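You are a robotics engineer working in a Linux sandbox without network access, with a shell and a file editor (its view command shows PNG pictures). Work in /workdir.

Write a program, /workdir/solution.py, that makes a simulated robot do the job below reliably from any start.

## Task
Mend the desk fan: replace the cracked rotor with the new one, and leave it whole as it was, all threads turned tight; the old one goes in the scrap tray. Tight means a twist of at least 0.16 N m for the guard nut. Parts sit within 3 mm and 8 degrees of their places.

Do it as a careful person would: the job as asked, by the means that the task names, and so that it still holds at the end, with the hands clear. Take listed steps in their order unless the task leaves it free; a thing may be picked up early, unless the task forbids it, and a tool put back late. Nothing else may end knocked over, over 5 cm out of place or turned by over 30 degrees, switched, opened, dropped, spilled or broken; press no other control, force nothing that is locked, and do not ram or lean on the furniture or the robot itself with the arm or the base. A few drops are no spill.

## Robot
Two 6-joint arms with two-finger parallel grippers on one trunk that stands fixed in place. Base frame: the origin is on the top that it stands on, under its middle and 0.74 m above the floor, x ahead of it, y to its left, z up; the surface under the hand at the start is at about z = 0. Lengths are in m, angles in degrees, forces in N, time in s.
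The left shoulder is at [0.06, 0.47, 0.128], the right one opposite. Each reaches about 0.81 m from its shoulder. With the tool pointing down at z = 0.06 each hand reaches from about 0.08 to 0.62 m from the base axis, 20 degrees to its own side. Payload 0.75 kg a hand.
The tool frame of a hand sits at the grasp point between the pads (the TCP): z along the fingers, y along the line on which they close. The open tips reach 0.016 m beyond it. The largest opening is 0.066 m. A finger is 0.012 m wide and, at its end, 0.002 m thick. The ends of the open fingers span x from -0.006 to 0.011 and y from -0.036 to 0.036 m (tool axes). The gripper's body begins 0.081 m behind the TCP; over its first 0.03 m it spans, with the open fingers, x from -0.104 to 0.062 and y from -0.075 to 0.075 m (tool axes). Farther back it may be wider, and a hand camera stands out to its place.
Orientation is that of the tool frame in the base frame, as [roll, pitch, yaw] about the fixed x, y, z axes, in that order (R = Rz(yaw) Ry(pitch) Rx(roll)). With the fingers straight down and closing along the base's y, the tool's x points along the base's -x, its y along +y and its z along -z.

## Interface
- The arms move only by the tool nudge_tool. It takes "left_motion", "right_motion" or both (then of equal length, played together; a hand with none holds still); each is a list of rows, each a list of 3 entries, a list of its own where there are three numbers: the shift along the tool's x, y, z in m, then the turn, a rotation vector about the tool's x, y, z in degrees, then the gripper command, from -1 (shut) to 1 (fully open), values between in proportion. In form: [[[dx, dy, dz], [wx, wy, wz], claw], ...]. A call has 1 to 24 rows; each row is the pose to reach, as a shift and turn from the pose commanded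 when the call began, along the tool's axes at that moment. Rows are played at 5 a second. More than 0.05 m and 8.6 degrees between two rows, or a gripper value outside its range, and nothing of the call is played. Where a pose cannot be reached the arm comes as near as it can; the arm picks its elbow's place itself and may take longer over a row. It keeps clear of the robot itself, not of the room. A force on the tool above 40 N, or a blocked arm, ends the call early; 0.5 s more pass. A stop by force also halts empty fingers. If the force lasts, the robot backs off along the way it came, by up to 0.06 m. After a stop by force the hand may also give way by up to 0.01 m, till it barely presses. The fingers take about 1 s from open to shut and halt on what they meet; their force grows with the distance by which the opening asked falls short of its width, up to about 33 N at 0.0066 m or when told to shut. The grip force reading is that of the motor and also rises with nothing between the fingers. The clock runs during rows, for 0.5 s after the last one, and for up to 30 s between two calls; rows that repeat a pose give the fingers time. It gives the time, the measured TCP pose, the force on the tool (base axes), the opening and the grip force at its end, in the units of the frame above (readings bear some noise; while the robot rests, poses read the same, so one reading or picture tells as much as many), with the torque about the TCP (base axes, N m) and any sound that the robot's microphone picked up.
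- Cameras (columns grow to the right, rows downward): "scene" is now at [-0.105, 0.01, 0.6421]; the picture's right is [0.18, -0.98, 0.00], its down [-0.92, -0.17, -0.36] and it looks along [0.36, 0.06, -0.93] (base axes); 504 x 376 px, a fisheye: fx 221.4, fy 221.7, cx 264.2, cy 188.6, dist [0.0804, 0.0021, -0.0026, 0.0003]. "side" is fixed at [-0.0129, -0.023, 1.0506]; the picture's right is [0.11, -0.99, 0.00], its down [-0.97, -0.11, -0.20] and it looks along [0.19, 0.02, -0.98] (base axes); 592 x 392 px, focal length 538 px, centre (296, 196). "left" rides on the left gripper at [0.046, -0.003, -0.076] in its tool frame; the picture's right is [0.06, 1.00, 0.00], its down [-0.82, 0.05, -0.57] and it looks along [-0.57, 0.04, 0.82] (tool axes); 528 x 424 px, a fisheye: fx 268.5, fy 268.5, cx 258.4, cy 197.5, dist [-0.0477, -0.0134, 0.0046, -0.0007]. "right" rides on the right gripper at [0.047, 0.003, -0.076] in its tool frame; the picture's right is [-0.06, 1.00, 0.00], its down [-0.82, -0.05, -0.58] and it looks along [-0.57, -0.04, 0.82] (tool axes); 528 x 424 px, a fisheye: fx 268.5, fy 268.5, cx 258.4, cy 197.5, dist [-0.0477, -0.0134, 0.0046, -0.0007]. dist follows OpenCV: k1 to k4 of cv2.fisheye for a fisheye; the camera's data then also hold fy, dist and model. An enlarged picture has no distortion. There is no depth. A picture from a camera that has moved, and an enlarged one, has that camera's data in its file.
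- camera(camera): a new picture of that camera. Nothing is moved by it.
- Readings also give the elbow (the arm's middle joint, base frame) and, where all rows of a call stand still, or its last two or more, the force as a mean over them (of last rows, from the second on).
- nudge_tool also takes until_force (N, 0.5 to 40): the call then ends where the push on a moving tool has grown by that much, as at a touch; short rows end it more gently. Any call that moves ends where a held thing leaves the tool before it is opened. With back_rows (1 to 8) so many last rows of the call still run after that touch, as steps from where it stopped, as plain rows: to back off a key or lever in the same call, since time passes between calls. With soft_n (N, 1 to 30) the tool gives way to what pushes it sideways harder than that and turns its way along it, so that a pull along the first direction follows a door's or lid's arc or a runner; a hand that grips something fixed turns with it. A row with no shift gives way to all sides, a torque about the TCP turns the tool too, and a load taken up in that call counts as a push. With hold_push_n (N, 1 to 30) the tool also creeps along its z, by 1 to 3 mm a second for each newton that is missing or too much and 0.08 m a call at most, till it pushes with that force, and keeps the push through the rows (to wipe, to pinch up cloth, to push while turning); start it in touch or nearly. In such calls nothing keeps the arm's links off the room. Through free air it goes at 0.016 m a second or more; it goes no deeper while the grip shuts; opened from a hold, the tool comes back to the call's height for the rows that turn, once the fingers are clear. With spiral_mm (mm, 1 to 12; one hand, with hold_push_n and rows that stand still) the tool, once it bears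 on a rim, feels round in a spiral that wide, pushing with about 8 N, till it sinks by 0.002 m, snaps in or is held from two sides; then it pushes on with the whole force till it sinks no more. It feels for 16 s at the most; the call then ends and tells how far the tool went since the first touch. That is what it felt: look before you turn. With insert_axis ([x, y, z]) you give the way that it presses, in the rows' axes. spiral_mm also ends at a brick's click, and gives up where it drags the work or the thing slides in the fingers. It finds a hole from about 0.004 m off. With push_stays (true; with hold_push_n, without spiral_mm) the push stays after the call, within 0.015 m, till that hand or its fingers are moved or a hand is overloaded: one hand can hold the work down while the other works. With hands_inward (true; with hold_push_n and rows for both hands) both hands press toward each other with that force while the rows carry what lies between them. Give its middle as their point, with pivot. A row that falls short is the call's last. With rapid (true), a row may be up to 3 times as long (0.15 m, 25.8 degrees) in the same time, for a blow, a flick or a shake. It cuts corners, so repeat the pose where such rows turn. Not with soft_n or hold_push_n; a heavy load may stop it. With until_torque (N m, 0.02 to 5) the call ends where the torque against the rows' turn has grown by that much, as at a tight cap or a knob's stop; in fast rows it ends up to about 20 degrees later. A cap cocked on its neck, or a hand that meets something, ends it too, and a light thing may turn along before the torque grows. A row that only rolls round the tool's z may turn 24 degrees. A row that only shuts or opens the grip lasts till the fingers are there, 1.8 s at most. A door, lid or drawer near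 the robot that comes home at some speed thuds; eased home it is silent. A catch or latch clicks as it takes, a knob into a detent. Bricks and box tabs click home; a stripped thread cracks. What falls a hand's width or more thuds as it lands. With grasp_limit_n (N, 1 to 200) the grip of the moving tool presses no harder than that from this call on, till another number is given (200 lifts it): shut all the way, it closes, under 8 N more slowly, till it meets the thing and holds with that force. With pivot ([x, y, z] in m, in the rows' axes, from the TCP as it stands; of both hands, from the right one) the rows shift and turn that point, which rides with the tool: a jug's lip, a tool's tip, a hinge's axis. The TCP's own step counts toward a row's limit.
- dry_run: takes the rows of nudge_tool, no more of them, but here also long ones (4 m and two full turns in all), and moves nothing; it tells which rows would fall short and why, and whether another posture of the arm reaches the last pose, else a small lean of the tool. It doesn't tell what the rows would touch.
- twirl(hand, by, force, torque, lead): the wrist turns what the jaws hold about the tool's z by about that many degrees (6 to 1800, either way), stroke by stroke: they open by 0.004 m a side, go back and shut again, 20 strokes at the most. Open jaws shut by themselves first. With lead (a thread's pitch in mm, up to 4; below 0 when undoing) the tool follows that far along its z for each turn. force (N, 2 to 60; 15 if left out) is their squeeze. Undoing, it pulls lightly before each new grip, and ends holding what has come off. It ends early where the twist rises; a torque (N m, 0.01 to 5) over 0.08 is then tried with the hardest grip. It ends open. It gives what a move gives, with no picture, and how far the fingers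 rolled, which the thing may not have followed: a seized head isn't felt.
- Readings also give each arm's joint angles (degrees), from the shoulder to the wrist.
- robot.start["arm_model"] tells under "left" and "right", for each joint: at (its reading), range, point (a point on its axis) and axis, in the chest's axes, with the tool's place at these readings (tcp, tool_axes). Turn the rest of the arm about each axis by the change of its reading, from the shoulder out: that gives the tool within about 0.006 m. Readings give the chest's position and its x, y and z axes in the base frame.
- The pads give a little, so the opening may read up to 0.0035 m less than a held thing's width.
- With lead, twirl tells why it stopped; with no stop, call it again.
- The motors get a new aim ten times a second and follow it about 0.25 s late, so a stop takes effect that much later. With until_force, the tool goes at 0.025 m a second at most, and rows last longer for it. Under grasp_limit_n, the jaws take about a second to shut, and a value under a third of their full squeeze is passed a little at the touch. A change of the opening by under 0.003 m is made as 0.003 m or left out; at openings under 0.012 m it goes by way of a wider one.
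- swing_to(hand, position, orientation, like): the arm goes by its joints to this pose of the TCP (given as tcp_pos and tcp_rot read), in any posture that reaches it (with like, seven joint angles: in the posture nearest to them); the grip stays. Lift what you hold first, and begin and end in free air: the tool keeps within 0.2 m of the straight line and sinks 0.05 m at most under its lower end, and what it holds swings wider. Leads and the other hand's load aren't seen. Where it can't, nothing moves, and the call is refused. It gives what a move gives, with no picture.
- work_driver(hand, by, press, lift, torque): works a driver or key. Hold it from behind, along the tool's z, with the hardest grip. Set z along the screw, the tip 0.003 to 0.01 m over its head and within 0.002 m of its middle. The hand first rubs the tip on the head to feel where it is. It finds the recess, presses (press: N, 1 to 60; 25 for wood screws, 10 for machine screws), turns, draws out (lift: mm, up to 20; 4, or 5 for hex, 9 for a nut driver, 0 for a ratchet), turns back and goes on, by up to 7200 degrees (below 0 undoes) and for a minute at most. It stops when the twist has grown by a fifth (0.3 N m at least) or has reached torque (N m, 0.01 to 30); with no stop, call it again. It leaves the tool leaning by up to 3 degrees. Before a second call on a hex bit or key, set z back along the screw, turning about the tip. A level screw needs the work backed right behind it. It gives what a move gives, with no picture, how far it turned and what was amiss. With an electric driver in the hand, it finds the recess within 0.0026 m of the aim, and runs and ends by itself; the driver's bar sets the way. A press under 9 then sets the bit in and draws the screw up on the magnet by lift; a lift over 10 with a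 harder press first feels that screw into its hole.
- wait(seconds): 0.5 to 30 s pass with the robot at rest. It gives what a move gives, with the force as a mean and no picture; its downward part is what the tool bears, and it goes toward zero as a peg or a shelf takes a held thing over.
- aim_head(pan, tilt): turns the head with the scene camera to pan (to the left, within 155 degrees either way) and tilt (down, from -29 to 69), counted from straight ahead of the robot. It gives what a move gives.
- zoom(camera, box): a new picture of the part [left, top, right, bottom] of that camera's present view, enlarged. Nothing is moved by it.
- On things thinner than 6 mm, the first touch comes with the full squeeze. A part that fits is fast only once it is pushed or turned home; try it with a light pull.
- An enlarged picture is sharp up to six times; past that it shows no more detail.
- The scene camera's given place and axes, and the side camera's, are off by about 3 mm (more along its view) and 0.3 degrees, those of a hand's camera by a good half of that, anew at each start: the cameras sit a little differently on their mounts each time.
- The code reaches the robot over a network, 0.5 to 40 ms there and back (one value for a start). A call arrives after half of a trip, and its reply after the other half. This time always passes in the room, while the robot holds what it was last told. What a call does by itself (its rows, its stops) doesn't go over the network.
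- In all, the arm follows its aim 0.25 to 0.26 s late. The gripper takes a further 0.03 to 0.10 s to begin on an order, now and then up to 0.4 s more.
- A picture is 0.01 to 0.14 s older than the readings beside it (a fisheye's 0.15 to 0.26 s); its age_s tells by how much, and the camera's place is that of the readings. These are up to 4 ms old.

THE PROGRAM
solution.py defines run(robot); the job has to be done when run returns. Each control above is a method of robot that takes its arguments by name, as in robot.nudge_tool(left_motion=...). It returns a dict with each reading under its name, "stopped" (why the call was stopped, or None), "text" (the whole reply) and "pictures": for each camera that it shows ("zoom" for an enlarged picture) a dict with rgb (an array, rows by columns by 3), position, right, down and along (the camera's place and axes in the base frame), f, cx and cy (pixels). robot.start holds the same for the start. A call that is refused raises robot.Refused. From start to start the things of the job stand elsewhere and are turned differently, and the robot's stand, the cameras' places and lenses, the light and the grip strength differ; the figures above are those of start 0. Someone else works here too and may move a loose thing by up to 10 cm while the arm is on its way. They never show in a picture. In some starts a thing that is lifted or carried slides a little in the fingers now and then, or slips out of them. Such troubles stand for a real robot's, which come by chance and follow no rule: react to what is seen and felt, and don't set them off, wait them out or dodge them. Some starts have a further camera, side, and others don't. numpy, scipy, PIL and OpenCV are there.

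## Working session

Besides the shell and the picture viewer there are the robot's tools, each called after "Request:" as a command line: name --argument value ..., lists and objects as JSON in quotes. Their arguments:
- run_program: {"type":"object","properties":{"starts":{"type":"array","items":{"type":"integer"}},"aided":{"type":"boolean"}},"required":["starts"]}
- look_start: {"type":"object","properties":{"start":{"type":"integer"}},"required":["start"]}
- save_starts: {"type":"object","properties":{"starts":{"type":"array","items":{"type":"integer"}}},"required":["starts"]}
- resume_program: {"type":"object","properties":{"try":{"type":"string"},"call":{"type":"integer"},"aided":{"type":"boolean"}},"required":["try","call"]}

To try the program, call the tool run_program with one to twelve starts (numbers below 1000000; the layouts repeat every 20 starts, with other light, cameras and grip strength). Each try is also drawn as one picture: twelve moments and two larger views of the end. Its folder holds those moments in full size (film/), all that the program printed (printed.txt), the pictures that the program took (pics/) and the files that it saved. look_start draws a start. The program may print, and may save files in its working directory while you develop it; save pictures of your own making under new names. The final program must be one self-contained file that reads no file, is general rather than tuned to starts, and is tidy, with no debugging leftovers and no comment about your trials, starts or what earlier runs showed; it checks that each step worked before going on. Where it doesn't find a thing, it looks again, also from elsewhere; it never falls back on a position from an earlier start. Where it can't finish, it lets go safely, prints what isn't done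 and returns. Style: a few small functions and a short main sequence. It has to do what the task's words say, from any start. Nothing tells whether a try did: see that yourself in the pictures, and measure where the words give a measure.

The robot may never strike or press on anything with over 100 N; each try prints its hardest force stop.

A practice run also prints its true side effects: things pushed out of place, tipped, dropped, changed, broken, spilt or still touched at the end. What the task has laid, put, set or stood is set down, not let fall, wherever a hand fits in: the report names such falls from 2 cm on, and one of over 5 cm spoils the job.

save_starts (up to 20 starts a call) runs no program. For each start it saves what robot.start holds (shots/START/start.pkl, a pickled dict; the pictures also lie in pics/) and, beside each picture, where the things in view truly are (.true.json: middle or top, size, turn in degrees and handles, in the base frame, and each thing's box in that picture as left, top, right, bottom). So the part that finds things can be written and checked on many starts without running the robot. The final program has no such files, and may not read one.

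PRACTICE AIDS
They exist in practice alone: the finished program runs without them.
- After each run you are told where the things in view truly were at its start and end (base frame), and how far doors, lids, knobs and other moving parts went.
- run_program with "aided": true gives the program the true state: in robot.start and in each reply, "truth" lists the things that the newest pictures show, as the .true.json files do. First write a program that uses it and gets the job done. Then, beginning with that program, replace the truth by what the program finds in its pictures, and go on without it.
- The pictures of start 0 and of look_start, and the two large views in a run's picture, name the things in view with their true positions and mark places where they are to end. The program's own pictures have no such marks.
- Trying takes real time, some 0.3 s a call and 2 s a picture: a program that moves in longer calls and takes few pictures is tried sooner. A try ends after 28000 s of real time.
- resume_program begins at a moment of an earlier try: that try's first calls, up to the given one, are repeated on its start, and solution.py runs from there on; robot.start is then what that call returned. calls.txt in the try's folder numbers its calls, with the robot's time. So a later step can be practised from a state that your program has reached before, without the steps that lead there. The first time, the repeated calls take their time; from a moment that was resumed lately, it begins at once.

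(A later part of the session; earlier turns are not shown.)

```bash
cd /workdir && cp -r src bak/src052 && ls runs | tail -20 && cat src/1_geometry.py src/3_hand.py
```

```text
049_start16
049_start5
050_start10
050_start14
050_start15
050_start16
050_start17
050_start5
051_start0
051_start1
051_start10
051_start17
051_start2
051_start6
052_start1
052_start19
052_start3
052_start4
052_start7
052_start8
"""Mends a desk fan: nuts and guard off, cracked rotor to the scrap tray, new rotor on, guard and nuts back.

Poses are 4 x 4 matrices in the base frame; lengths are in m, angles in degrees. The fan's frame has its origin in
the top face of the seated guard and its x axis through the two studs. Parts are found by colour with the scene
camera and measured by fitting their outlines. The arms read a little off, so each hand measures a part again with
its own camera, close up, before it touches it.
"""
from collections import namedtuple
from itertools import product

import cv2
import numpy as np
from numpy.linalg import inv, norm
from scipy.spatial.transform import Rotation


class Trouble(Exception):
    """A step did not work out."""


# ---------------------------------------------------------------- Poses

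UP = np.array([0.0, 0.0, 1.0])


def turn(vector):
    return Rotation.from_rotvec(vector, degrees=True).as_matrix()


def turn_of(rotation):
    return Rotation.from_matrix(rotation).as_rotvec(degrees=True)


def pose(position=(0, 0, 0), rotation=np.eye(3)):
    T = np.eye(4)
    T[:3, :3], T[:3, 3] = rotation, position
    return T


def spin(yaw):
    return pose(rotation=turn(UP * yaw))


def above(T, height):
    return pose(UP * height) @ T


def apply(T, points):
    return np.asarray(points) @ T[:3, :3].T + T[:3, 3]


def moved(T, step):
    return pose(T[:3, 3] + step[:3], turn(step[3:]) @ T[:3, :3])


def offset(T, start):
    """The shift and turn, in base axes, that lead from start to T."""
    return np.r_[T[:3, 3] - start[:3, 3], turn_of(T[:3, :3] @ start[:3, :3].T)]


def bearing(vector):
    return np.degrees(np.arctan2(vector[1], vector[0]))


def wrapped(angle, period=360):
    return (angle + period / 2) % period - period / 2


def apart(A, B):
    return norm(A[:2, 3] - B[:2, 3])


def tilt_of(T):
    return np.degrees(np.arccos(np.clip(T[2, 2], -1, 1)))


def hand_down(yaw, lean=0.0):
    """A tool that points down, with its camera opposite to yaw and leaning back to that side."""
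    return spin(yaw) @ pose(rotation=turn([0, 180 - lean, 0]))


# ---------------------------------------------------------------- Arms

STIFFNESS = np.array([150, 150, 250, 50, 80, 13])  # of the joints, in N m a radian
OPEN, WRIST, ARM = 0.066, 0.2, 0.606  # the widest opening, TCP to wrist, and wrist to shoulder at full stretch
LOW, HIGH = 0.19, 0.33  # the heights at which a hand travels: over the fan, and over what stands behind it
NEAREST = 0.3  # the least distance from the shoulder at which it does so
WOUND, ROLL_AXIS = 166, np.array([0.001, 0, 0])  # how far the wrist rolls either way, and about which point of the tool
SAG, MOST_BIAS = np.array([0, 0, 0.004, 0, 0, 0]), np.array([0.007, 0.007, 0.007, 2, 2, 2])


def between(A, B, step=0.035):
    x = offset(B, A)
    count = int(max(1, np.ceil(norm(x[:3]) / step), np.ceil(norm(x[3:]) / 8)))
    return [moved(A, x * i / count) for i in range(1, count + 1)]


def play(paths, **options):
    """Moves the hands along their paths, in step; False where the torque that was asked for stopped them."""
    hand = next(iter(paths))
    for i in range(0, len(paths[hand]), 24):
        rows = {h.side + '_motion': [h.row(T) for T in path[i:i + 24]] for h, path in paths.items()}
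        reply = hand.robot.nudge_tool(**rows, **options)
        stopped = reply['stopped'] or 'out of reach' * ('out of reach' in reply['text'])
        for h in (hand, hand.other):
            h.read(reply)
            if 'force' in stopped or stopped and h in paths:
                h.aim = h.at
            elif h in paths:
                h.aim = paths[h][i:i + 24][-1]
        if 'torque' in stopped:
            return False
        if stopped:
            raise Trouble(stopped)
    return True


class Hand:
    """An arm with its gripper and camera. at is the tool's pose and aim the one commanded, both without the tilt
    by which the readings are off. eye is the camera's place in the tool frame, as the fingers in its picture show it.
    load is the part that it carries, held that part's pose in the tool frame, and put where it last stood each part.
    Nothing tall stands nearer than free_ahead."""

    def __init__(self, robot, side):
        self.robot, self.side, self.other = robot, side, None
        self.model = robot.start['arm_model'][side]
        self.shoulder = np.add(self.model['point'][1], robot.start['chest position'])
        self.inward = -np.sign(self.shoulder[1])
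        self.tilt, self.bias, self.claw, self.heard = np.zeros(3), SAG, 1.0, set()
        self.load, self.held, self.put, self.free_ahead = None, np.eye(4), {}, 0.0
        self.read(robot.start)
        self.aim = self.at
        view = View(robot.start['pictures'][side])
        fingers, fitting = refine(view, self.at, lambda eye: FINGERS, [0.003] * 3 + [0.05] * 3, self.at, (14, 10, 6, 4, 3, 2))
        self.eye = apply(inv(fingers if fitting.mean() > 0.6 else self.at), view.eye)
        log(side, 'camera at', f1(self.eye * 1000), f1(apply(inv(self.at), view.eye) * 1000), 'q %.2f' % fitting.mean())  #DEV

    def read(self, reply):
        position, angles, force, torque, self.joints, self.opening = (
            reply[f'{self.side}_{key}'] for key in ('tcp_pos', 'tcp_rot', 'force', 'wrist_torque', 'joint angles', 'opening'))
        T = pose(position, Rotation.from_euler('xyz', angles, degrees=True).as_matrix())
        self.at, self.force, self.twist = self.as_read(T, -1), np.array(force), -T[:3, 2] @ torque
        self.wound = self.inward * self.joints[6]
        self.heard |= {sound for sound in ('pop', 'snap') if sound in reply['text']}

    def row(self, T):
        step = inv(self.as_read(self.aim)) @ self.as_read(T)
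        return [step[:3, 3].tolist(), turn_of(step[:3, :3]).tolist(), self.claw]

    def sync(self):
        """Parks, and commands that pose outright, since all rows count from the commanded one."""
        self.park()
        T = self.as_read(self.aim)
        angles = Rotation.from_matrix(T[:3, :3]).as_euler('xyz', degrees=True)
        self.read(self.robot.swing_to(hand=self.side, position=T[:3, 3].tolist(), orientation=angles.tolist(), like=self.joints))

    # Poses

    def heading(self, T):
        return bearing(T[:3, 3] - self.shoulder)

    def reach(self, T):
        return norm(T[:2, 3] - self.shoulder[:2])

    def as_read(self, T, sign=1):
        """A pose of the tool as the arm reads it; sign -1 leads back."""
        return moved(T, np.r_[0, 0, 0, sign * turn(UP * self.heading(T)) @ self.tilt])

    def set_tilt(self, tilt):
        aim, at, self.tilt = self.as_read(self.aim), self.as_read(self.at), tilt
        self.aim, self.at = self.as_read(aim, -1), self.as_read(at, -1)
        log('  tilt', self.side, f1(self.tilt))  #DEV

    def level_by(self, T):
        """Learns the tilt of the readings from the measured pose of a level part; gives that pose without it."""
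        seen = inv(self.at) @ T
        self.set_tilt(self.tilt + turn(-UP * self.heading(self.at)) @ np.degrees(np.cross(UP, T[:3, 2])))
        return self.at @ seen

    def facing(self, T, rolls=(0, 45, -45, 90, -90, 150, -150)):
        """The pose T of the load, turned about its own axis so that the wrist comes to stand at the first of these
        rolls that suits the arm."""
        poses = [T @ spin(self.heading(T) - roll - bearing(-(T @ inv(self.held))[:, 0])) for roll in rolls]
        return next((P for P in poses if self.at_ease(above(P @ inv(self.held), 0.025))), poses[0])

    def raised(self, T, degrees):
        """T swung up about the shoulder."""
        axis = np.cross(T[:3, 3] - self.shoulder, UP)
        return pose(self.shoulder, turn(axis * degrees / norm(axis))) @ pose(-self.shoulder) @ T

    def at_ease(self, T):
        """Whether at T the arm is not stretched out, not folded back toward the wall, and not bent too far at the wrist."""
        T = self.as_read(T)
        wrist = (apply(T, -WRIST * UP) - self.shoulder) / ARM
        rise, fold = np.degrees([np.arcsin(wrist[2] / norm(wrist)), np.arccos(min(norm(wrist), 1))])
        forearm = turn(UP * bearing(wrist)) @ turn([0, fold - rise, 0])[:, 0]
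        return fold > 15 and rise + fold < 92 and forearm @ T[:3, 2] > np.cos(np.radians(119))

    def leaning(self, T, lean):
        return moved(T, np.r_[0, 0, 0, turn(UP * self.heading(T)) @ [0, -lean, 0]])

    def lean_for(self, T):
        """How far the arm asks the tool at T to lean toward the shoulder."""
        return next((lean for lean in sorted(range(-60, 60), key=abs) if self.at_ease(self.leaning(T, lean))), 0)

    def within_reach(self, T):
        return self.leaning(T, self.lean_for(T))

    def pushing(self, T, force):
        """The command beyond T at which the soft joints push with that force."""
        F, axes, points = np.eye(4), [], []
        for i in (0, 1, 3, 4, 5, 6):
            axes.append(F[:3, :3] @ self.model['axis'][i])
            points.append(apply(F, self.model['point'][i]))
            F = pose(points[-1], turn(axes[-1] * (self.joints[i] - self.model['at'][i]))) @ pose(-points[-1]) @ F
        levers = np.cross(axes, apply(F, self.model['tcp']) - np.array(points))
        give = levers @ force / STIFFNESS
        return moved(T, np.r_[give @ levers, np.degrees(give @ axes)])

    # Moves

    def follow(self, poses, step=0.035):
        """Goes straight from pose to pose, and comes to rest."""
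        play({self: [T for A, B in zip([self.aim] + poses, poses) for T in between(A, B, step)] + poses[-1:]})

    def travel(self, T):
        """Takes the load, or the empty tool, to T: up, round the shoulder and down."""
        T = self.within_reach(T @ inv(self.held))
        a, b = (np.r_[self.heading(P), max(self.reach(P), NEAREST), turn_of(hand_down(self.heading(P))[:3, :3].T @ P[:3, :3])]
                for P in (self.aim, T))
        count = int(np.ceil(max(abs(b[0] - a[0]) / 3.5 + norm(b[2:] - a[2:]) / 8, abs(b[1] - a[1]) / 0.03, 1)))
        way = [self.aloft(heading, reach, 0) @ pose(rotation=turn(twist)) for heading, reach, *twist in np.linspace(a, b, count + 1)]
        ahead = max(P[0, 3] for P in way) + 0.05 + (self.load.size / 2 if self.load else 0)
        height = max(self.aim[2, 3], T[2, 3], LOW if ahead < self.free_ahead else HIGH)
        self.follow([self.within_reach(above(P, height)) for P in way] + [T])

    def aloft(self, heading, reach, height, lean=0):
        return pose((*self.shoulder[:2], height)) @ spin(heading) @ pose((reach, 0, 0)) @ hand_down(0, lean)

    def lookout(self, heading, reach, lean=0):
        """Goes to a high pose; heading counts toward the other arm."""
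        T = self.within_reach(self.aloft(self.inward * heading, reach, HIGH, lean))
        if norm(T - self.aim) > 0.001:
            self.travel(T @ self.held)

    def park(self):
        self.lookout(12, NEAREST)

    def settle(self, T, within=0.001):
        """Brings the load, or the empty tool, to T. It comes from above, so that the shoulder's play is always
        taken up the same way, and learns how far off the arm comes to rest."""
        T = self.within_reach(T @ inv(self.held))
        for _ in range(6):
            miss = offset(T, self.at)
            if norm(miss[:2]) < within and abs(miss[2]) < max(within, 0.002) and norm(miss[3:]) < 1.5:
                break
            arc = [self.raised(moved(T, self.bias), a) for a in (3.5, 2, 1, 0.5, 0.2, 0, 0)]
            play({self: between(self.aim, arc[0]) + arc})
            self.bias = SAG + np.clip(self.bias - SAG + 0.7 * offset(T, self.at), -MOST_BIAS, MOST_BIAS)
        log('  settle', _, f1(offset(T, self.at) * K6), 'bias', f1(self.bias * K6))  #DEV
        if norm(offset(T, self.at)[:3]) > within + 0.004:
            self.bias = SAG
            raise Trouble(f'the {self.side} hand is blocked')

    def touch_down(self, stalls=2):
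        """Sinks by small steps until the tool bears on something or stalls that often in a row; at first from the
        shoulder alone, which keeps it on its line."""
        heights = [self.at[2, 3]]
        for step in range(17):
            if self.force[2] > 18 or step >= stalls and heights[-1 - stalls] - heights[-1] < 0.0012 * stalls:
                return
            self.follow([self.raised(self.aim, np.degrees(-0.004 / self.reach(self.at))) if step < 3 else above(self.aim, -0.004)])
            heights.append(self.at[2, 3])
            log('    sink', f1([1000 * (heights[-2] - heights[-1])]), f1(self.at[:3, 3] * 1000), self.force)  #DEV
        raise Trouble(f'the {self.load.name} finds nothing to stand on')

    def lift(self, height):
        """Swings up from the shoulder until the tool has risen that far."""
        goal = self.at[2, 3] + height
        for _ in range(12):
            missing = goal - self.at[2, 3]
            if missing > 0:
                self.follow([self.raised(self.aim, np.degrees((missing + 0.003) / self.reach(self.at)))], 0.008)

    def relax(self):
        """Takes back whatever the tool presses with."""
        self.follow([moved(self.at, self.bias)], 0.01)

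    def roll(self, degrees, rate=22, pitch=0.0, centre=ROLL_AXIS, **options):
        """Screws the tool round the line along its z through centre."""
        angles, axis = np.linspace(0, degrees, 2 + int(abs(degrees) / rate))[1:], centre - ROLL_AXIS
        return play({self: [self.aim @ pose(axis + UP * pitch * a / 360, turn(UP * a)) @ pose(-axis) for a in angles]}, **options)

    def spread(self, opening):
        self.claw = float(np.clip(2 * opening / OPEN - 1, -1, 1))
        play({self: [self.aim] * 2})

    def shut(self, width):
        self.spread(0)
        if abs(self.opening - width) > 0.003:
            raise Trouble(f'the {self.side} fingers hold {self.opening:.4f} m, not {width} m')

    def carry(self, part, T):
        self.load, self.held = part, inv(self.at) @ T

    def unload(self):
        self.load, self.held = None, np.eye(4)

    def release(self):
        """Opens the fingers and draws them back."""
        self.relax()
        self.unload()
        if self.claw == -1:
            self.spread(self.opening + 0.014)
        self.lift(0.004)
        self.follow([self.aim @ pose(-UP * 0.035)], 0.01)

    # Sight

    def look(self):
        return View(self.robot.camera(camera=self.side)['pictures'][self.side], self)

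    def check_load(self):
        """Measures anew how the load sits in the fingers, where it may slide and tip; gives the picture."""
        view = self.look()
        if not self.load:
            return view
        T, quality = None, 0.0
        for tip in (0, 12, -12, 24, -24):
            if quality < 0.65:
                guess = self.at @ pose(UP * 0.01, turn([0, tip, 0])) @ pose(-UP * 0.01) @ self.held
                T, quality = max((T, quality), fit(view, self.load, guess, 0.008, 6, 0.005, 6), key=lambda found: found[1])
        if quality < FAIR:
            raise Trouble(f'the {self.load.name} has slipped')
        self.held = inv(self.at) @ T
        return view

    def measure(self, part, guess, span=0.006, yaw_span=0, rise=0.004, tilt=1.0, least=FAIR):
        """The pose of a part that lies near guess, as this arm finds it."""
        view = self.check_load()
        if self.load and self.load is not GUARD:
            part = behind(part, inv(guess) @ self.at @ self.held @ pose(UP * 0.009), self.load.size / 2 + 0.004)
        T, quality = fit(view, part, guess, span, yaw_span, rise, tilt)
        if quality < least:
            raise Trouble(f'the {part.name} is not where it was')
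        return T
```

```bash
cd /workdir && cat src/2_vision.py
```

```text
# ---------------------------------------------------------------- Pictures

GREY, YELLOW, BLUE, PALE, BRIGHT, RED, DARK = range(7)


def tones(r, g, b):
    """A map for each of these colours, one below the other, that drops by about 1 where that colour ends."""
    grey = 0.6 * np.min([r, g, b], 0) - np.max([r, g, b], 0)
    return np.vstack([grey / 45, (np.minimum(r, g) - b) / 72, (b - g) / 35, (r + g) / 100, (r + g + b) / 150, (r - g) / 40, -g / 70])


def is_mat(r, g, b):
    return (g > 1.2 * r) & (g > 40) & (b < 1.13 * g) & (b > 0.75 * g)


class View:
    """A picture with its camera, white-balanced on the mat; hand is the one that carries the camera."""

    def __init__(self, picture, hand=None, gain=None):
        self.eye = np.array(picture['position'])
        self.axes = np.array([picture['right'], picture['down'], picture['along']])
        self.focal = np.array([picture['f'], picture.get('fy', picture['f'])])
        self.centre = np.array([picture['cx'], picture['cy']])
        self.fisheye = picture['dist'] if picture.get('model') == 'fisheye' else None
        self.hand = hand
        if hand:
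            self.tool, self.opening, self.eye = hand.at, hand.opening, apply(hand.at, hand.eye)
            self.axes = self.axes @ (hand.as_read(hand.at) @ inv(hand.at))[:3, :3]
        rgb = picture['rgb'].astype(np.float32)
        if gain is None:
            mat = rgb[is_mat(*rgb.transpose(2, 0, 1))]
            gain = [105, 165, 160] / np.median(mat, 0) if len(mat) > 500 else np.ones(3)
        self.gain = gain
        self.rgb = (rgb * gain).astype(np.float32)
        self.tones = tones(*cv2.split(self.rgb))
        self.size = np.array(rgb.shape[1::-1])

    def bent(self, angle):
        return angle * np.polyval([*self.fisheye[::-1], 1], angle**2)

    def pixels(self, points):
        q = (np.asarray(points) - self.eye) @ self.axes.T
        if self.fisheye is None:
            return self.centre + self.focal * q[..., :2] / np.maximum(q[..., 2:], 1e-6)
        r = norm(q[..., :2], axis=-1, keepdims=True) + 1e-12
        return self.centre + self.focal * q[..., :2] / r * self.bent(np.arctan2(r, q[..., 2:]))

    def sample(self, pixels, colours):
        """The tones of these colours at these pixels."""
        u, v = cv2.split(np.clip(pixels, 0, self.size - 1).astype(np.float32))
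        return cv2.remap(self.tones, u, v + np.float32(self.size[1] * colours), cv2.INTER_LINEAR)

    def shows(self, points):
        """Which points are in the picture and not behind the fingers."""
        uv = self.pixels(points)
        inside = np.all((uv > 4) & (uv < self.size - 5), -1)
        if not self.hand:
            return inside
        if self.fisheye is not None:
            inside &= norm(uv - self.centre, axis=-1) < 0.93 * self.focal[0]
        eye = apply(inv(self.tool), self.eye)
        ray = apply(inv(self.tool), points) - eye
        slope = ray / np.maximum(-ray[..., :1], 1e-6)
        front, back = eye + slope * (eye[0] - 0.006), eye + slope * (eye[0] + 0.009)
        outside = np.maximum(np.abs(front[..., 1]) - self.opening / 2, 0)
        finger = (np.abs(back[..., 1]) > self.opening / 2 - 0.002) & (front[..., 2] < np.maximum(0.025 - 0.8 * outside, -0.005))
        return inside & ~finger & (front[..., 2] > -0.062)


CELL = 0.003
TABLE = np.stack(np.meshgrid(np.arange(-0.21, 0.68, CELL), np.arange(-0.56, 0.56, CELL), [0.0], indexing='ij'), -1)[:, :, 0]


def distances(point):
    return norm(TABLE[..., :2] - point[:2], axis=-1)


def plan_view(view, colour, level):
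    """Where that colour is seen on a level plane, as a mask over TABLE."""
    points = TABLE + UP * level
    plan = cv2.remap(view.rgb, view.pixels(points).astype(np.float32), None, cv2.INTER_LINEAR)
    return (colour(*cv2.split(plan)) & view.shows(points)).astype(np.uint8)


def patches(view, part):
    """The middles of the clearest patches that have the part's colour and about its size."""
    mask, width = plan_view(view, part.colour, part.level).astype(np.float32), part.size / CELL
    score = cv2.GaussianBlur(mask, (0, 0), width / 3) - cv2.GaussianBlur(mask, (0, 0), width / 1.5)
    peaks = (score == cv2.dilate(score, np.ones((int(width) | 1,) * 2))) & (score > 0.07)
    return TABLE[peaks][np.argsort(-score[peaks])[:6], :2]


# ---------------------------------------------------------------- Outlines of the parts
# An outline is a table of edge points: position, tangent, outward direction and the colour inside.

STUD, PITCH, THREAD = 0.09, 0.001, 2180  # the studs: m from the middle, m a turn, and degrees from tight to free


def edge_table(points, tangents, outward, colour):
    return np.hstack([points, *(np.zeros((len(points), 1)) + c for c in (tangents, outward, colour))])


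def circle(radius, z, colour, count, side=1):
    a = (np.arange(count) + 0.5) * 2 * np.pi / count
    outward = np.stack([np.cos(a), np.sin(a), 0 * a], 1)
    return edge_table(outward * radius + UP * z, np.cross(UP, outward), side * outward, colour)


def line(a, b, outward, colour, count):
    a, along = np.array(a), np.subtract(b, a)
    return edge_table(a + np.outer((np.arange(count) + 0.5) / count, along), along / norm(along), outward, colour)


def facing(edges, eye):
    return np.sum(edges[:, 6:9] * (eye - edges[:, :3]), 1) > 0


def slab(edges, thickness, eye, bevel=0.0):
    """The silhouette of a plate with these top edges: of a side that faces the eye, the lower edge shows."""
    edges = edges.copy()
    edges[:, 2] -= np.where(facing(edges, eye), thickness - bevel, bevel)
    side = np.cross(edges[:, 3:6], eye - edges[:, :3])
    side *= np.sign(np.sum(side * edges[:, 6:9], 1, keepdims=True)) / norm(side, axis=1, keepdims=True)
    edges[:, :3] += bevel * (side - edges[:, 6:9])
    return edges


def lugs(z, colour):
    ends = [line((0.1022 * s, -0.01, z), (0.1022 * s, 0.01, z), (s, 0, 0), colour, 7) for s in (-1, 1)]
    sides = [line((0.081 * s, 0.0119 * t, z), (0.1 * s, 0.0119 * t, z), (0, t, 0), colour, 7) for s in (-1, 1) for t in (-1, 1)]
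    return np.vstack(ends + sides)


def nut_edges(eye):
    return slab(circle(0.01315, 0.015, YELLOW, 48), 0.01, eye)


def guard_edges(eye):
    rim = circle(0.075, 0, GREY, 120)
    return slab(np.vstack([rim[np.abs(rim[:, 1]) > 0.016], circle(0.0704, 0, GREY, 100, -1), lugs(0, GREY)]), 0.004, eye)


def housing_edges(eye):
    rim, inner = circle(0.0753, -0.004, BLUE, 120), circle(0.0716, -0.004, BRIGHT, 100, -1)
    rim[facing(rim, eye), 9:] = BRIGHT
    return np.vstack([rim[np.abs(rim[:, 1]) > 0.016], inner[facing(inner, eye)], slab(lugs(-0.004, BLUE), 0.008, eye, 0.0015)])


def blade_edges():
    """The three blades' borders, from knots of radius (mm), angle and height (mm)."""
    knots = np.array([(20, -27.6, 0.6), (34, -28.7, 0.6), (48, -27, 0.7), (61.5, -21.4, 0.9), (64.4, 12, 6),
                      (64.3, 43, 10.1), (57.3, 73.3, 13.8), (45, 62.5, 13.3), (33, 54.4, 13.3), (20, 48.2, 13)])
    borders = []
    for first, t in ((0, np.linspace(0.2, 0.85, 9)), (3, np.linspace(0.15, 0.97, 22)), (6, np.linspace(0.05, 0.75, 9))):
        curve = np.polyfit(np.linspace(0, 1, 4), knots[first:first + 4], 3)[::-1]
        r, a, z = np.polynomial.polynomial.polyval([t, t + 0.001], curve)
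        for b in np.radians([a, a + 120, a + 240]):
            p, q = np.stack([r * np.cos(b), r * np.sin(b), z], -1) / 1000
            along = (q - p) / norm(q - p, axis=1, keepdims=True)
            borders.append(edge_table(p, along, np.cross(along, UP), PALE))
    return np.vstack(borders)


def tray_edges(eye):
    sides = [(turn(UP * a)[:, 0], turn(UP * a)[:, 1]) for a in (0, 90, 180, 270)]
    rim = [line(0.088 * n - 0.07 * t + 0.03 * UP, 0.088 * n + 0.07 * t + 0.03 * UP, n, RED, 20) for n, t in sides]
    return slab(np.vstack(rim), 0.03, eye)


def hidden(edges, eye, disc, radius):
    """Which edge points lie behind a disc with that pose."""
    a, b = apply(inv(disc), eye), apply(inv(disc), edges[:, :3])
    return (norm(a + (b - a) * a[2] / (a[2] - b[:, 2:]), axis=1) < radius) & (b[:, 2] < 0)


def rotor_edges(eye):
    return BLADES[~hidden(BLADES, eye, pose(UP * 0.028), 0.019)]


BLADES = blade_edges()
FINGERS = np.vstack([line(np.multiply(a, (1, s, 1)), np.multiply(b, (1, s, 1)), np.multiply(outward, (1, s, 1)), DARK, count)
                     for s in (-1, 1) for a, b, outward, count in (
                         ((-0.0013, 0.033, 0.0135), (-0.0111, 0.033, -0.043), (0, -1, 0), 14),
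                         ((0.0, 0.033, 0.0163), (0.007, 0.033, 0.0163), (0, -1, 0), 5),
                         ((0.0096, 0.0352, 0.014), (0.017, 0.043, -0.016), (1, 0, 0), 12))])

# A part shows in a plan view as a patch of some colour, level and size, whose middle is within slack of its own.
# period is that of its symmetry (0 if round), rest the height of its origin when it stands on the mat, grip the
# height of the TCP over that origin, and width what the fingers read on it.
Part = namedtuple('Part', 'name edges colour level size slack period rest grip width', defaults=(0.0, 0.0, 0.0))
NUT = Part('nut', nut_edges, lambda r, g, b: (r > b + 55) & (g > b + 40) & (b < 0.6 * r),
           0.012, 0.026, 0.012, 0, 0.0, 0.0225, 0.0246)
GUARD = Part('guard', guard_edges, lambda r, g, b: (g < 140) & (g < r + 42) & (r < g + 15) & (b < g + 15),
             0.006, 0.15, 0.02, 180, 0.004, 0.020, 0.0344)
NEW_ROTOR = Part('new rotor', rotor_edges, lambda r, g, b: (r > 165) & (np.abs(r - b) < 35),
                 0.01, 0.125, 0.02, 120, 0.0, 0.0335, 0.0324)
OLD_ROTOR = NEW_ROTOR._replace(name='cracked rotor', colour=lambda r, g, b: (r > b + 30) & (g > b + 15) & (b > 0.5 * r))
HOUSING = Part('fan', housing_edges, lambda r, g, b: (b > g + 15) | (g < r + 42) & (r < g + 35) & (b < 160),
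               0.08, 0.17, 0.035, 180, 0.099)
COVERED_FAN = HOUSING._replace(edges=guard_edges)
TRAY = Part('scrap tray', tray_edges, lambda r, g, b: r > g + 50, 0.02, 0.2, 0.025, 90)


def behind(part, disc, radius):
    """The part without the edges that a disc hides; disc is its pose in the part's frame."""
    def edges(eye):
        table = part.edges(eye)
        return table[~hidden(table, eye, disc, radius)]
    return part._replace(edges=edges)


def about(part, x, z=0.0):
    """The part with its origin moved to the stud at x, and up by z."""
    origin = np.r_[x, 0, z, np.zeros(7)]
    return part._replace(edges=lambda eye: part.edges(eye + origin[:3]) - origin)


def with_nut(part, x, height):
    """The part with a nut on the stud at x, at that height over its seat."""
    rest, nut = behind(part, pose((x, 0, height + 0.01)), 0.017), about(NUT, -x, -height)
    return part._replace(edges=lambda eye: np.vstack([rest.edges(eye), nut.edges(eye)]))


# ---------------------------------------------------------------- Fitting outlines to a picture

FAIR, GOOD = 0.42, 0.55  # the share of an outline that has to fit: where the part is expected, and where it is sought


def seen_edges(view, T, outline):
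    """The visible edge points, with their pixels and their outward normals in the picture."""
    edges = outline(apply(inv(T), view.eye))
    edges = edges[view.shows(apply(T, edges[:, :3]))]
    uv, along, out = (view.pixels(apply(T, edges[:, :3] + 1e-4 * d)) for d in (0, edges[:, 3:6], edges[:, 6:9]))
    normals = (along - uv)[:, ::-1] * [1, -1] / (norm(along - uv, axis=1, keepdims=True) + 1e-12)
    return edges, uv, normals * np.sign(np.sum(normals * (out - uv), 1, keepdims=True))


def nearest_steps(view, uv, normals, colours, reach):
    """How far along each normal the expected colour step lies (px), and how strong it is."""
    steps = np.arange(-reach - 1.5, reach + 1.6, 0.5)
    across, along = uv[:, None] + normals[:, None] * steps[:, None], (normals[:, ::-1] * [1, -1])[:, None]
    profile = sum(view.sample(across + s * along, colours) for s in (-1, 0, 1)) / 3
    drop, steps = profile[:, :-4] - profile[:, 4:], steps[2:-2]
    peak = (drop[:, 1:-1] >= drop[:, :-2]) & (drop[:, 1:-1] > drop[:, 2:])
    best = 1 + np.argmax(np.minimum(drop[:, 1:-1], 1.5) * peak * (1 - 0.4 * (steps[1:-1] / reach)**2), 1)
    rows = np.arange(len(uv))
    a, b, c = (drop[rows, best + i] for i in (-1, 0, 1))
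    return steps[best] + 0.25 * (a - c) / np.minimum(a - 2 * b + c, -1e-6), b * peak[rows, best - 1]


def refine(view, T, outline, spread, prior, reaches=(8, 6, 4, 3, 2, 2)):
    """The pose near T whose outline fits best, held to prior within spread, and which of its edge points fit."""
    trust = 1 / np.asarray(spread)**2
    for reach in reaches:
        edges, uv, normals = seen_edges(view, T, outline)
        if len(edges) < 12:
            return T, np.zeros(1)
        shift, strength = nearest_steps(view, uv, normals, edges[:, 9:], reach)
        J = np.stack([np.sum((view.pixels(apply(moved(T, step), edges[:, :3])) - uv) * normals, 1) / step.sum()
                      for step in np.diag([1e-4] * 3 + [0.05] * 3)], 1)
        x = np.zeros(6)
        for scale in np.geomspace(reach, max(0.5, reach / 4), 6):
            weight = np.clip(2 * strength - 0.3, 0, 1) / (1 + ((shift - J @ x) / scale)**2)**2
            x = np.linalg.solve(J.T * weight @ J + np.diag(trust), J.T * weight @ shift - trust * offset(T, prior))
        T = moved(T, x)
    DEBUG.update(uv=uv, n=normals, shift=shift, miss=shift - J @ x, strength=strength, edges=edges, sd=np.sqrt(np.diag(inv(J.T * weight @ J + np.diag(trust)))))  #DEV
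    return T, (np.abs(shift - J @ x) < 1) & (strength > 0.25)


def best_shift(view, T, outline, span):
    """The level shift of T, up to span, that lays its outline best on the picture: (score, pose)."""
    edges, _, normals = seen_edges(view, T, outline)
    if len(edges) < 12:
        return -1.0, T
    every = 1 + len(edges) // 120
    edges, normals = edges[::every], normals[::every]
    steps = np.linspace(-span, span, 1 + 2 * int(np.ceil(span * view.focal[0] / (3 * norm(T[:3, 3] - view.eye)))))
    shifts = np.stack(np.meshgrid(steps, steps, [0.0]), -1).reshape(-1, 3)
    uv = view.pixels(apply(T, edges[:, :3]) + shifts[:, None])
    contrast = view.sample(uv - 2 * normals, edges[:, 9]) - view.sample(uv + 2 * normals, edges[:, 9])
    scores = np.clip(contrast, -0.5, 1).sum(1) * every
    return scores.max(), pose(shifts[scores.argmax()]) @ T


def fit(view, part, guess, span, yaw_span=0, rise=0.006, tilt=3.0):
    """The part's pose within about span, yaw_span, rise and tilt of guess, and the quality of the fit (0 to 1)."""
    yaws = np.linspace(-yaw_span, yaw_span, 1 + 2 * min(yaw_span // 3, 15)) if part.period else [0]
    spread, fits = [span, span, rise] + ([tilt, tilt, 4] if part.period else [0.1] * 3), []
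    for z in np.linspace(-rise, rise, 3 if rise < 0.008 else 7):
        starts = sorted((best_shift(view, above(guess, z) @ spin(yaw), part.edges, span) for yaw in yaws), key=lambda s: -s[0])
        fits += [refine(view, T, part.edges, spread, pose(guess[:3, 3], T[:3, :3])) for _, T in starts[:2]]
    log_fit(view, part, guess, fits, spread)  #DEV
    T, fitting = max(fits, key=lambda found: found[1].sum() - ((found[0] - guess)[2, 3] / rise)**2)
    return T, fitting.mean()
```

```bash
cd /workdir && cat src/4_bench.py
```

```text
# ---------------------------------------------------------------- The bench as a whole

NUT_ROOM, GUARD_ROOM = 0.06, 0.125


class Bench:
    """The two hands, where the things were last seen, and how far the work has got."""

    def __init__(self, robot):
        self.robot = robot
        self.hands = self.left, self.right = Hand(robot, 'left'), Hand(robot, 'right')
        self.left.other, self.right.other = self.right, self.left
        self.fan = self.home = None
        self.on_fan = {'guard', 'cracked rotor', -STUD, STUD}
        self.undone = {-STUD: 0, STUD: 0}

    def height(self, x):
        """How far the nut on the stud at x stands over its seat."""
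        return PITCH * np.clip(self.undone[x], 0, THREAD) / 360

    def outline(self, studs=(-STUD, STUD)):
        """The fan as it looks now, with the nuts that are on these studs."""
        part = COVERED_FAN if 'guard' in self.on_fan else HOUSING
        for x in self.on_fan.intersection(studs):
            part = with_nut(part, x, self.height(x))
        return part

    def hand_at(self, x):
        return self.right if x > 0 else self.left

    def nearer_hand(self, T):
        return min(self.hands, key=lambda hand: hand.reach(T))

    def park(self):
        for hand in self.hands:
            hand.park()

    def sync(self):
        for hand in self.hands:
            hand.sync()

    def scene(self, pan=0, tilt=62):
        self.robot.aim_head(pan=pan, tilt=tilt)
        return View(self.robot.camera(camera='scene')['pictures']['scene'])

    def views(self):
        """Ever more pictures of the bench: from the head, then from the free hands."""
        self.park()
        for pan in (0, -35, 35):
            yield self.scene(pan)
        for hand in self.hands:
            if not hand.load:
                for heading, reach in ((30, 0.33), (60, 0.4), (85, 0.34)):
                    hand.lookout(heading, reach, 10)
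                    yield hand.look()
                hand.park()

    def enlarged(self, view, T, radius):
        half = int(np.clip(view.focal[0] * radius / norm(T[:3, 3] - view.eye), 44, 150))
        u, v = np.clip(view.pixels(T[:3, 3]), half, view.size - half).astype(int).tolist()
        reply = self.robot.zoom(camera=view.hand.side if view.hand else 'scene', box=[u - half, v - half, u + half, v + half])
        return View(reply['pictures']['zoom'], view.hand, view.gain)

    def find(self, part, near=None):
        """The pose of a part on the bench; of several, the one nearest to near."""
        for view in self.views():
            guesses = [pose((*xy, part.rest)) @ spin(-90) for xy in patches(view, part)]
            if near is not None:
                guesses = sorted([near] + guesses, key=lambda T: apart(T, near))
            for guess in guesses:
                if view.shows(apply(guess, circle(part.size / 2, 0, DARK, 20)[:, :3])).mean() < 0.9:
                    continue
                span = part.slack
                T, quality = fit(self.enlarged(view, guess, 0.11 + span), part, guess, span, part.period // 2, 0.004, 1)
                if quality > GOOD:
                    if view.hand:
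                        view.hand.park()
                    return pose((*T[:2, 3], part.rest)) @ spin(bearing(T[:, 0]))
        raise Trouble(f'the {part.name} is not to be seen')

    def find_fan(self):
        self.sync()
        fan = self.find(self.outline(), self.fan)
        along = [0, -1, 0, 0] if self.fan is None else self.fan[:, 0]
        self.fan = fan if fan[:, 0] @ along > 0 else fan @ spin(180)
        self.home = self.fan if self.home is None else self.home

    def free_spot(self, hand, radius):
        """A pose on the mat with that much room round it, handy for the hand and well clear of tall things. A spot
        for a nut leaves room for the guard."""
        mat = cv2.morphologyEx(plan_view(self.scene(), is_mat, 0), cv2.MORPH_CLOSE, np.ones((3, 3)))
        to_things, to_back = (cv2.distanceTransform(np.ascontiguousarray(m), cv2.DIST_L2, 5) * CELL
                              for m in (mat, np.maximum.accumulate(mat[::-1])[::-1]))
        self.left.free_ahead = self.right.free_ahead = TABLE[(to_back == 0) & (np.abs(TABLE[..., 1]) < 0.33), 0].min(initial=0.6)
        log('  free ahead %.3f' % hand.free_ahead)  #DEV
        to_fan, to_pole = distances(self.fan[:, 3]), distances(np.zeros(2))
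        for hand, radius in ((self.nearer_hand(self.fan), GUARD_ROOM), (hand, radius))[radius == GUARD_ROOM:]:
            reach = distances(hand.shoulder)
            margin = np.min([to_things - radius, to_back - 0.15, to_fan - 0.215, to_pole - 0.18, TABLE[..., 0], reach - 0.28, 0.5 - reach], 0)
            best = np.unravel_index(np.argmax(np.minimum(margin, 0.01) - 0.02 * (to_pole + to_fan)), margin.shape)
            to_things = np.minimum(to_things, distances(TABLE[best]) - radius + 0.02)
            log('  spot', f1(TABLE[best] * 1000), 'margin %.3f' % margin[best])  #DEV
        if margin[best] < -0.025:
            raise Trouble('there is no room on the mat')
        return pose(TABLE[best])
```

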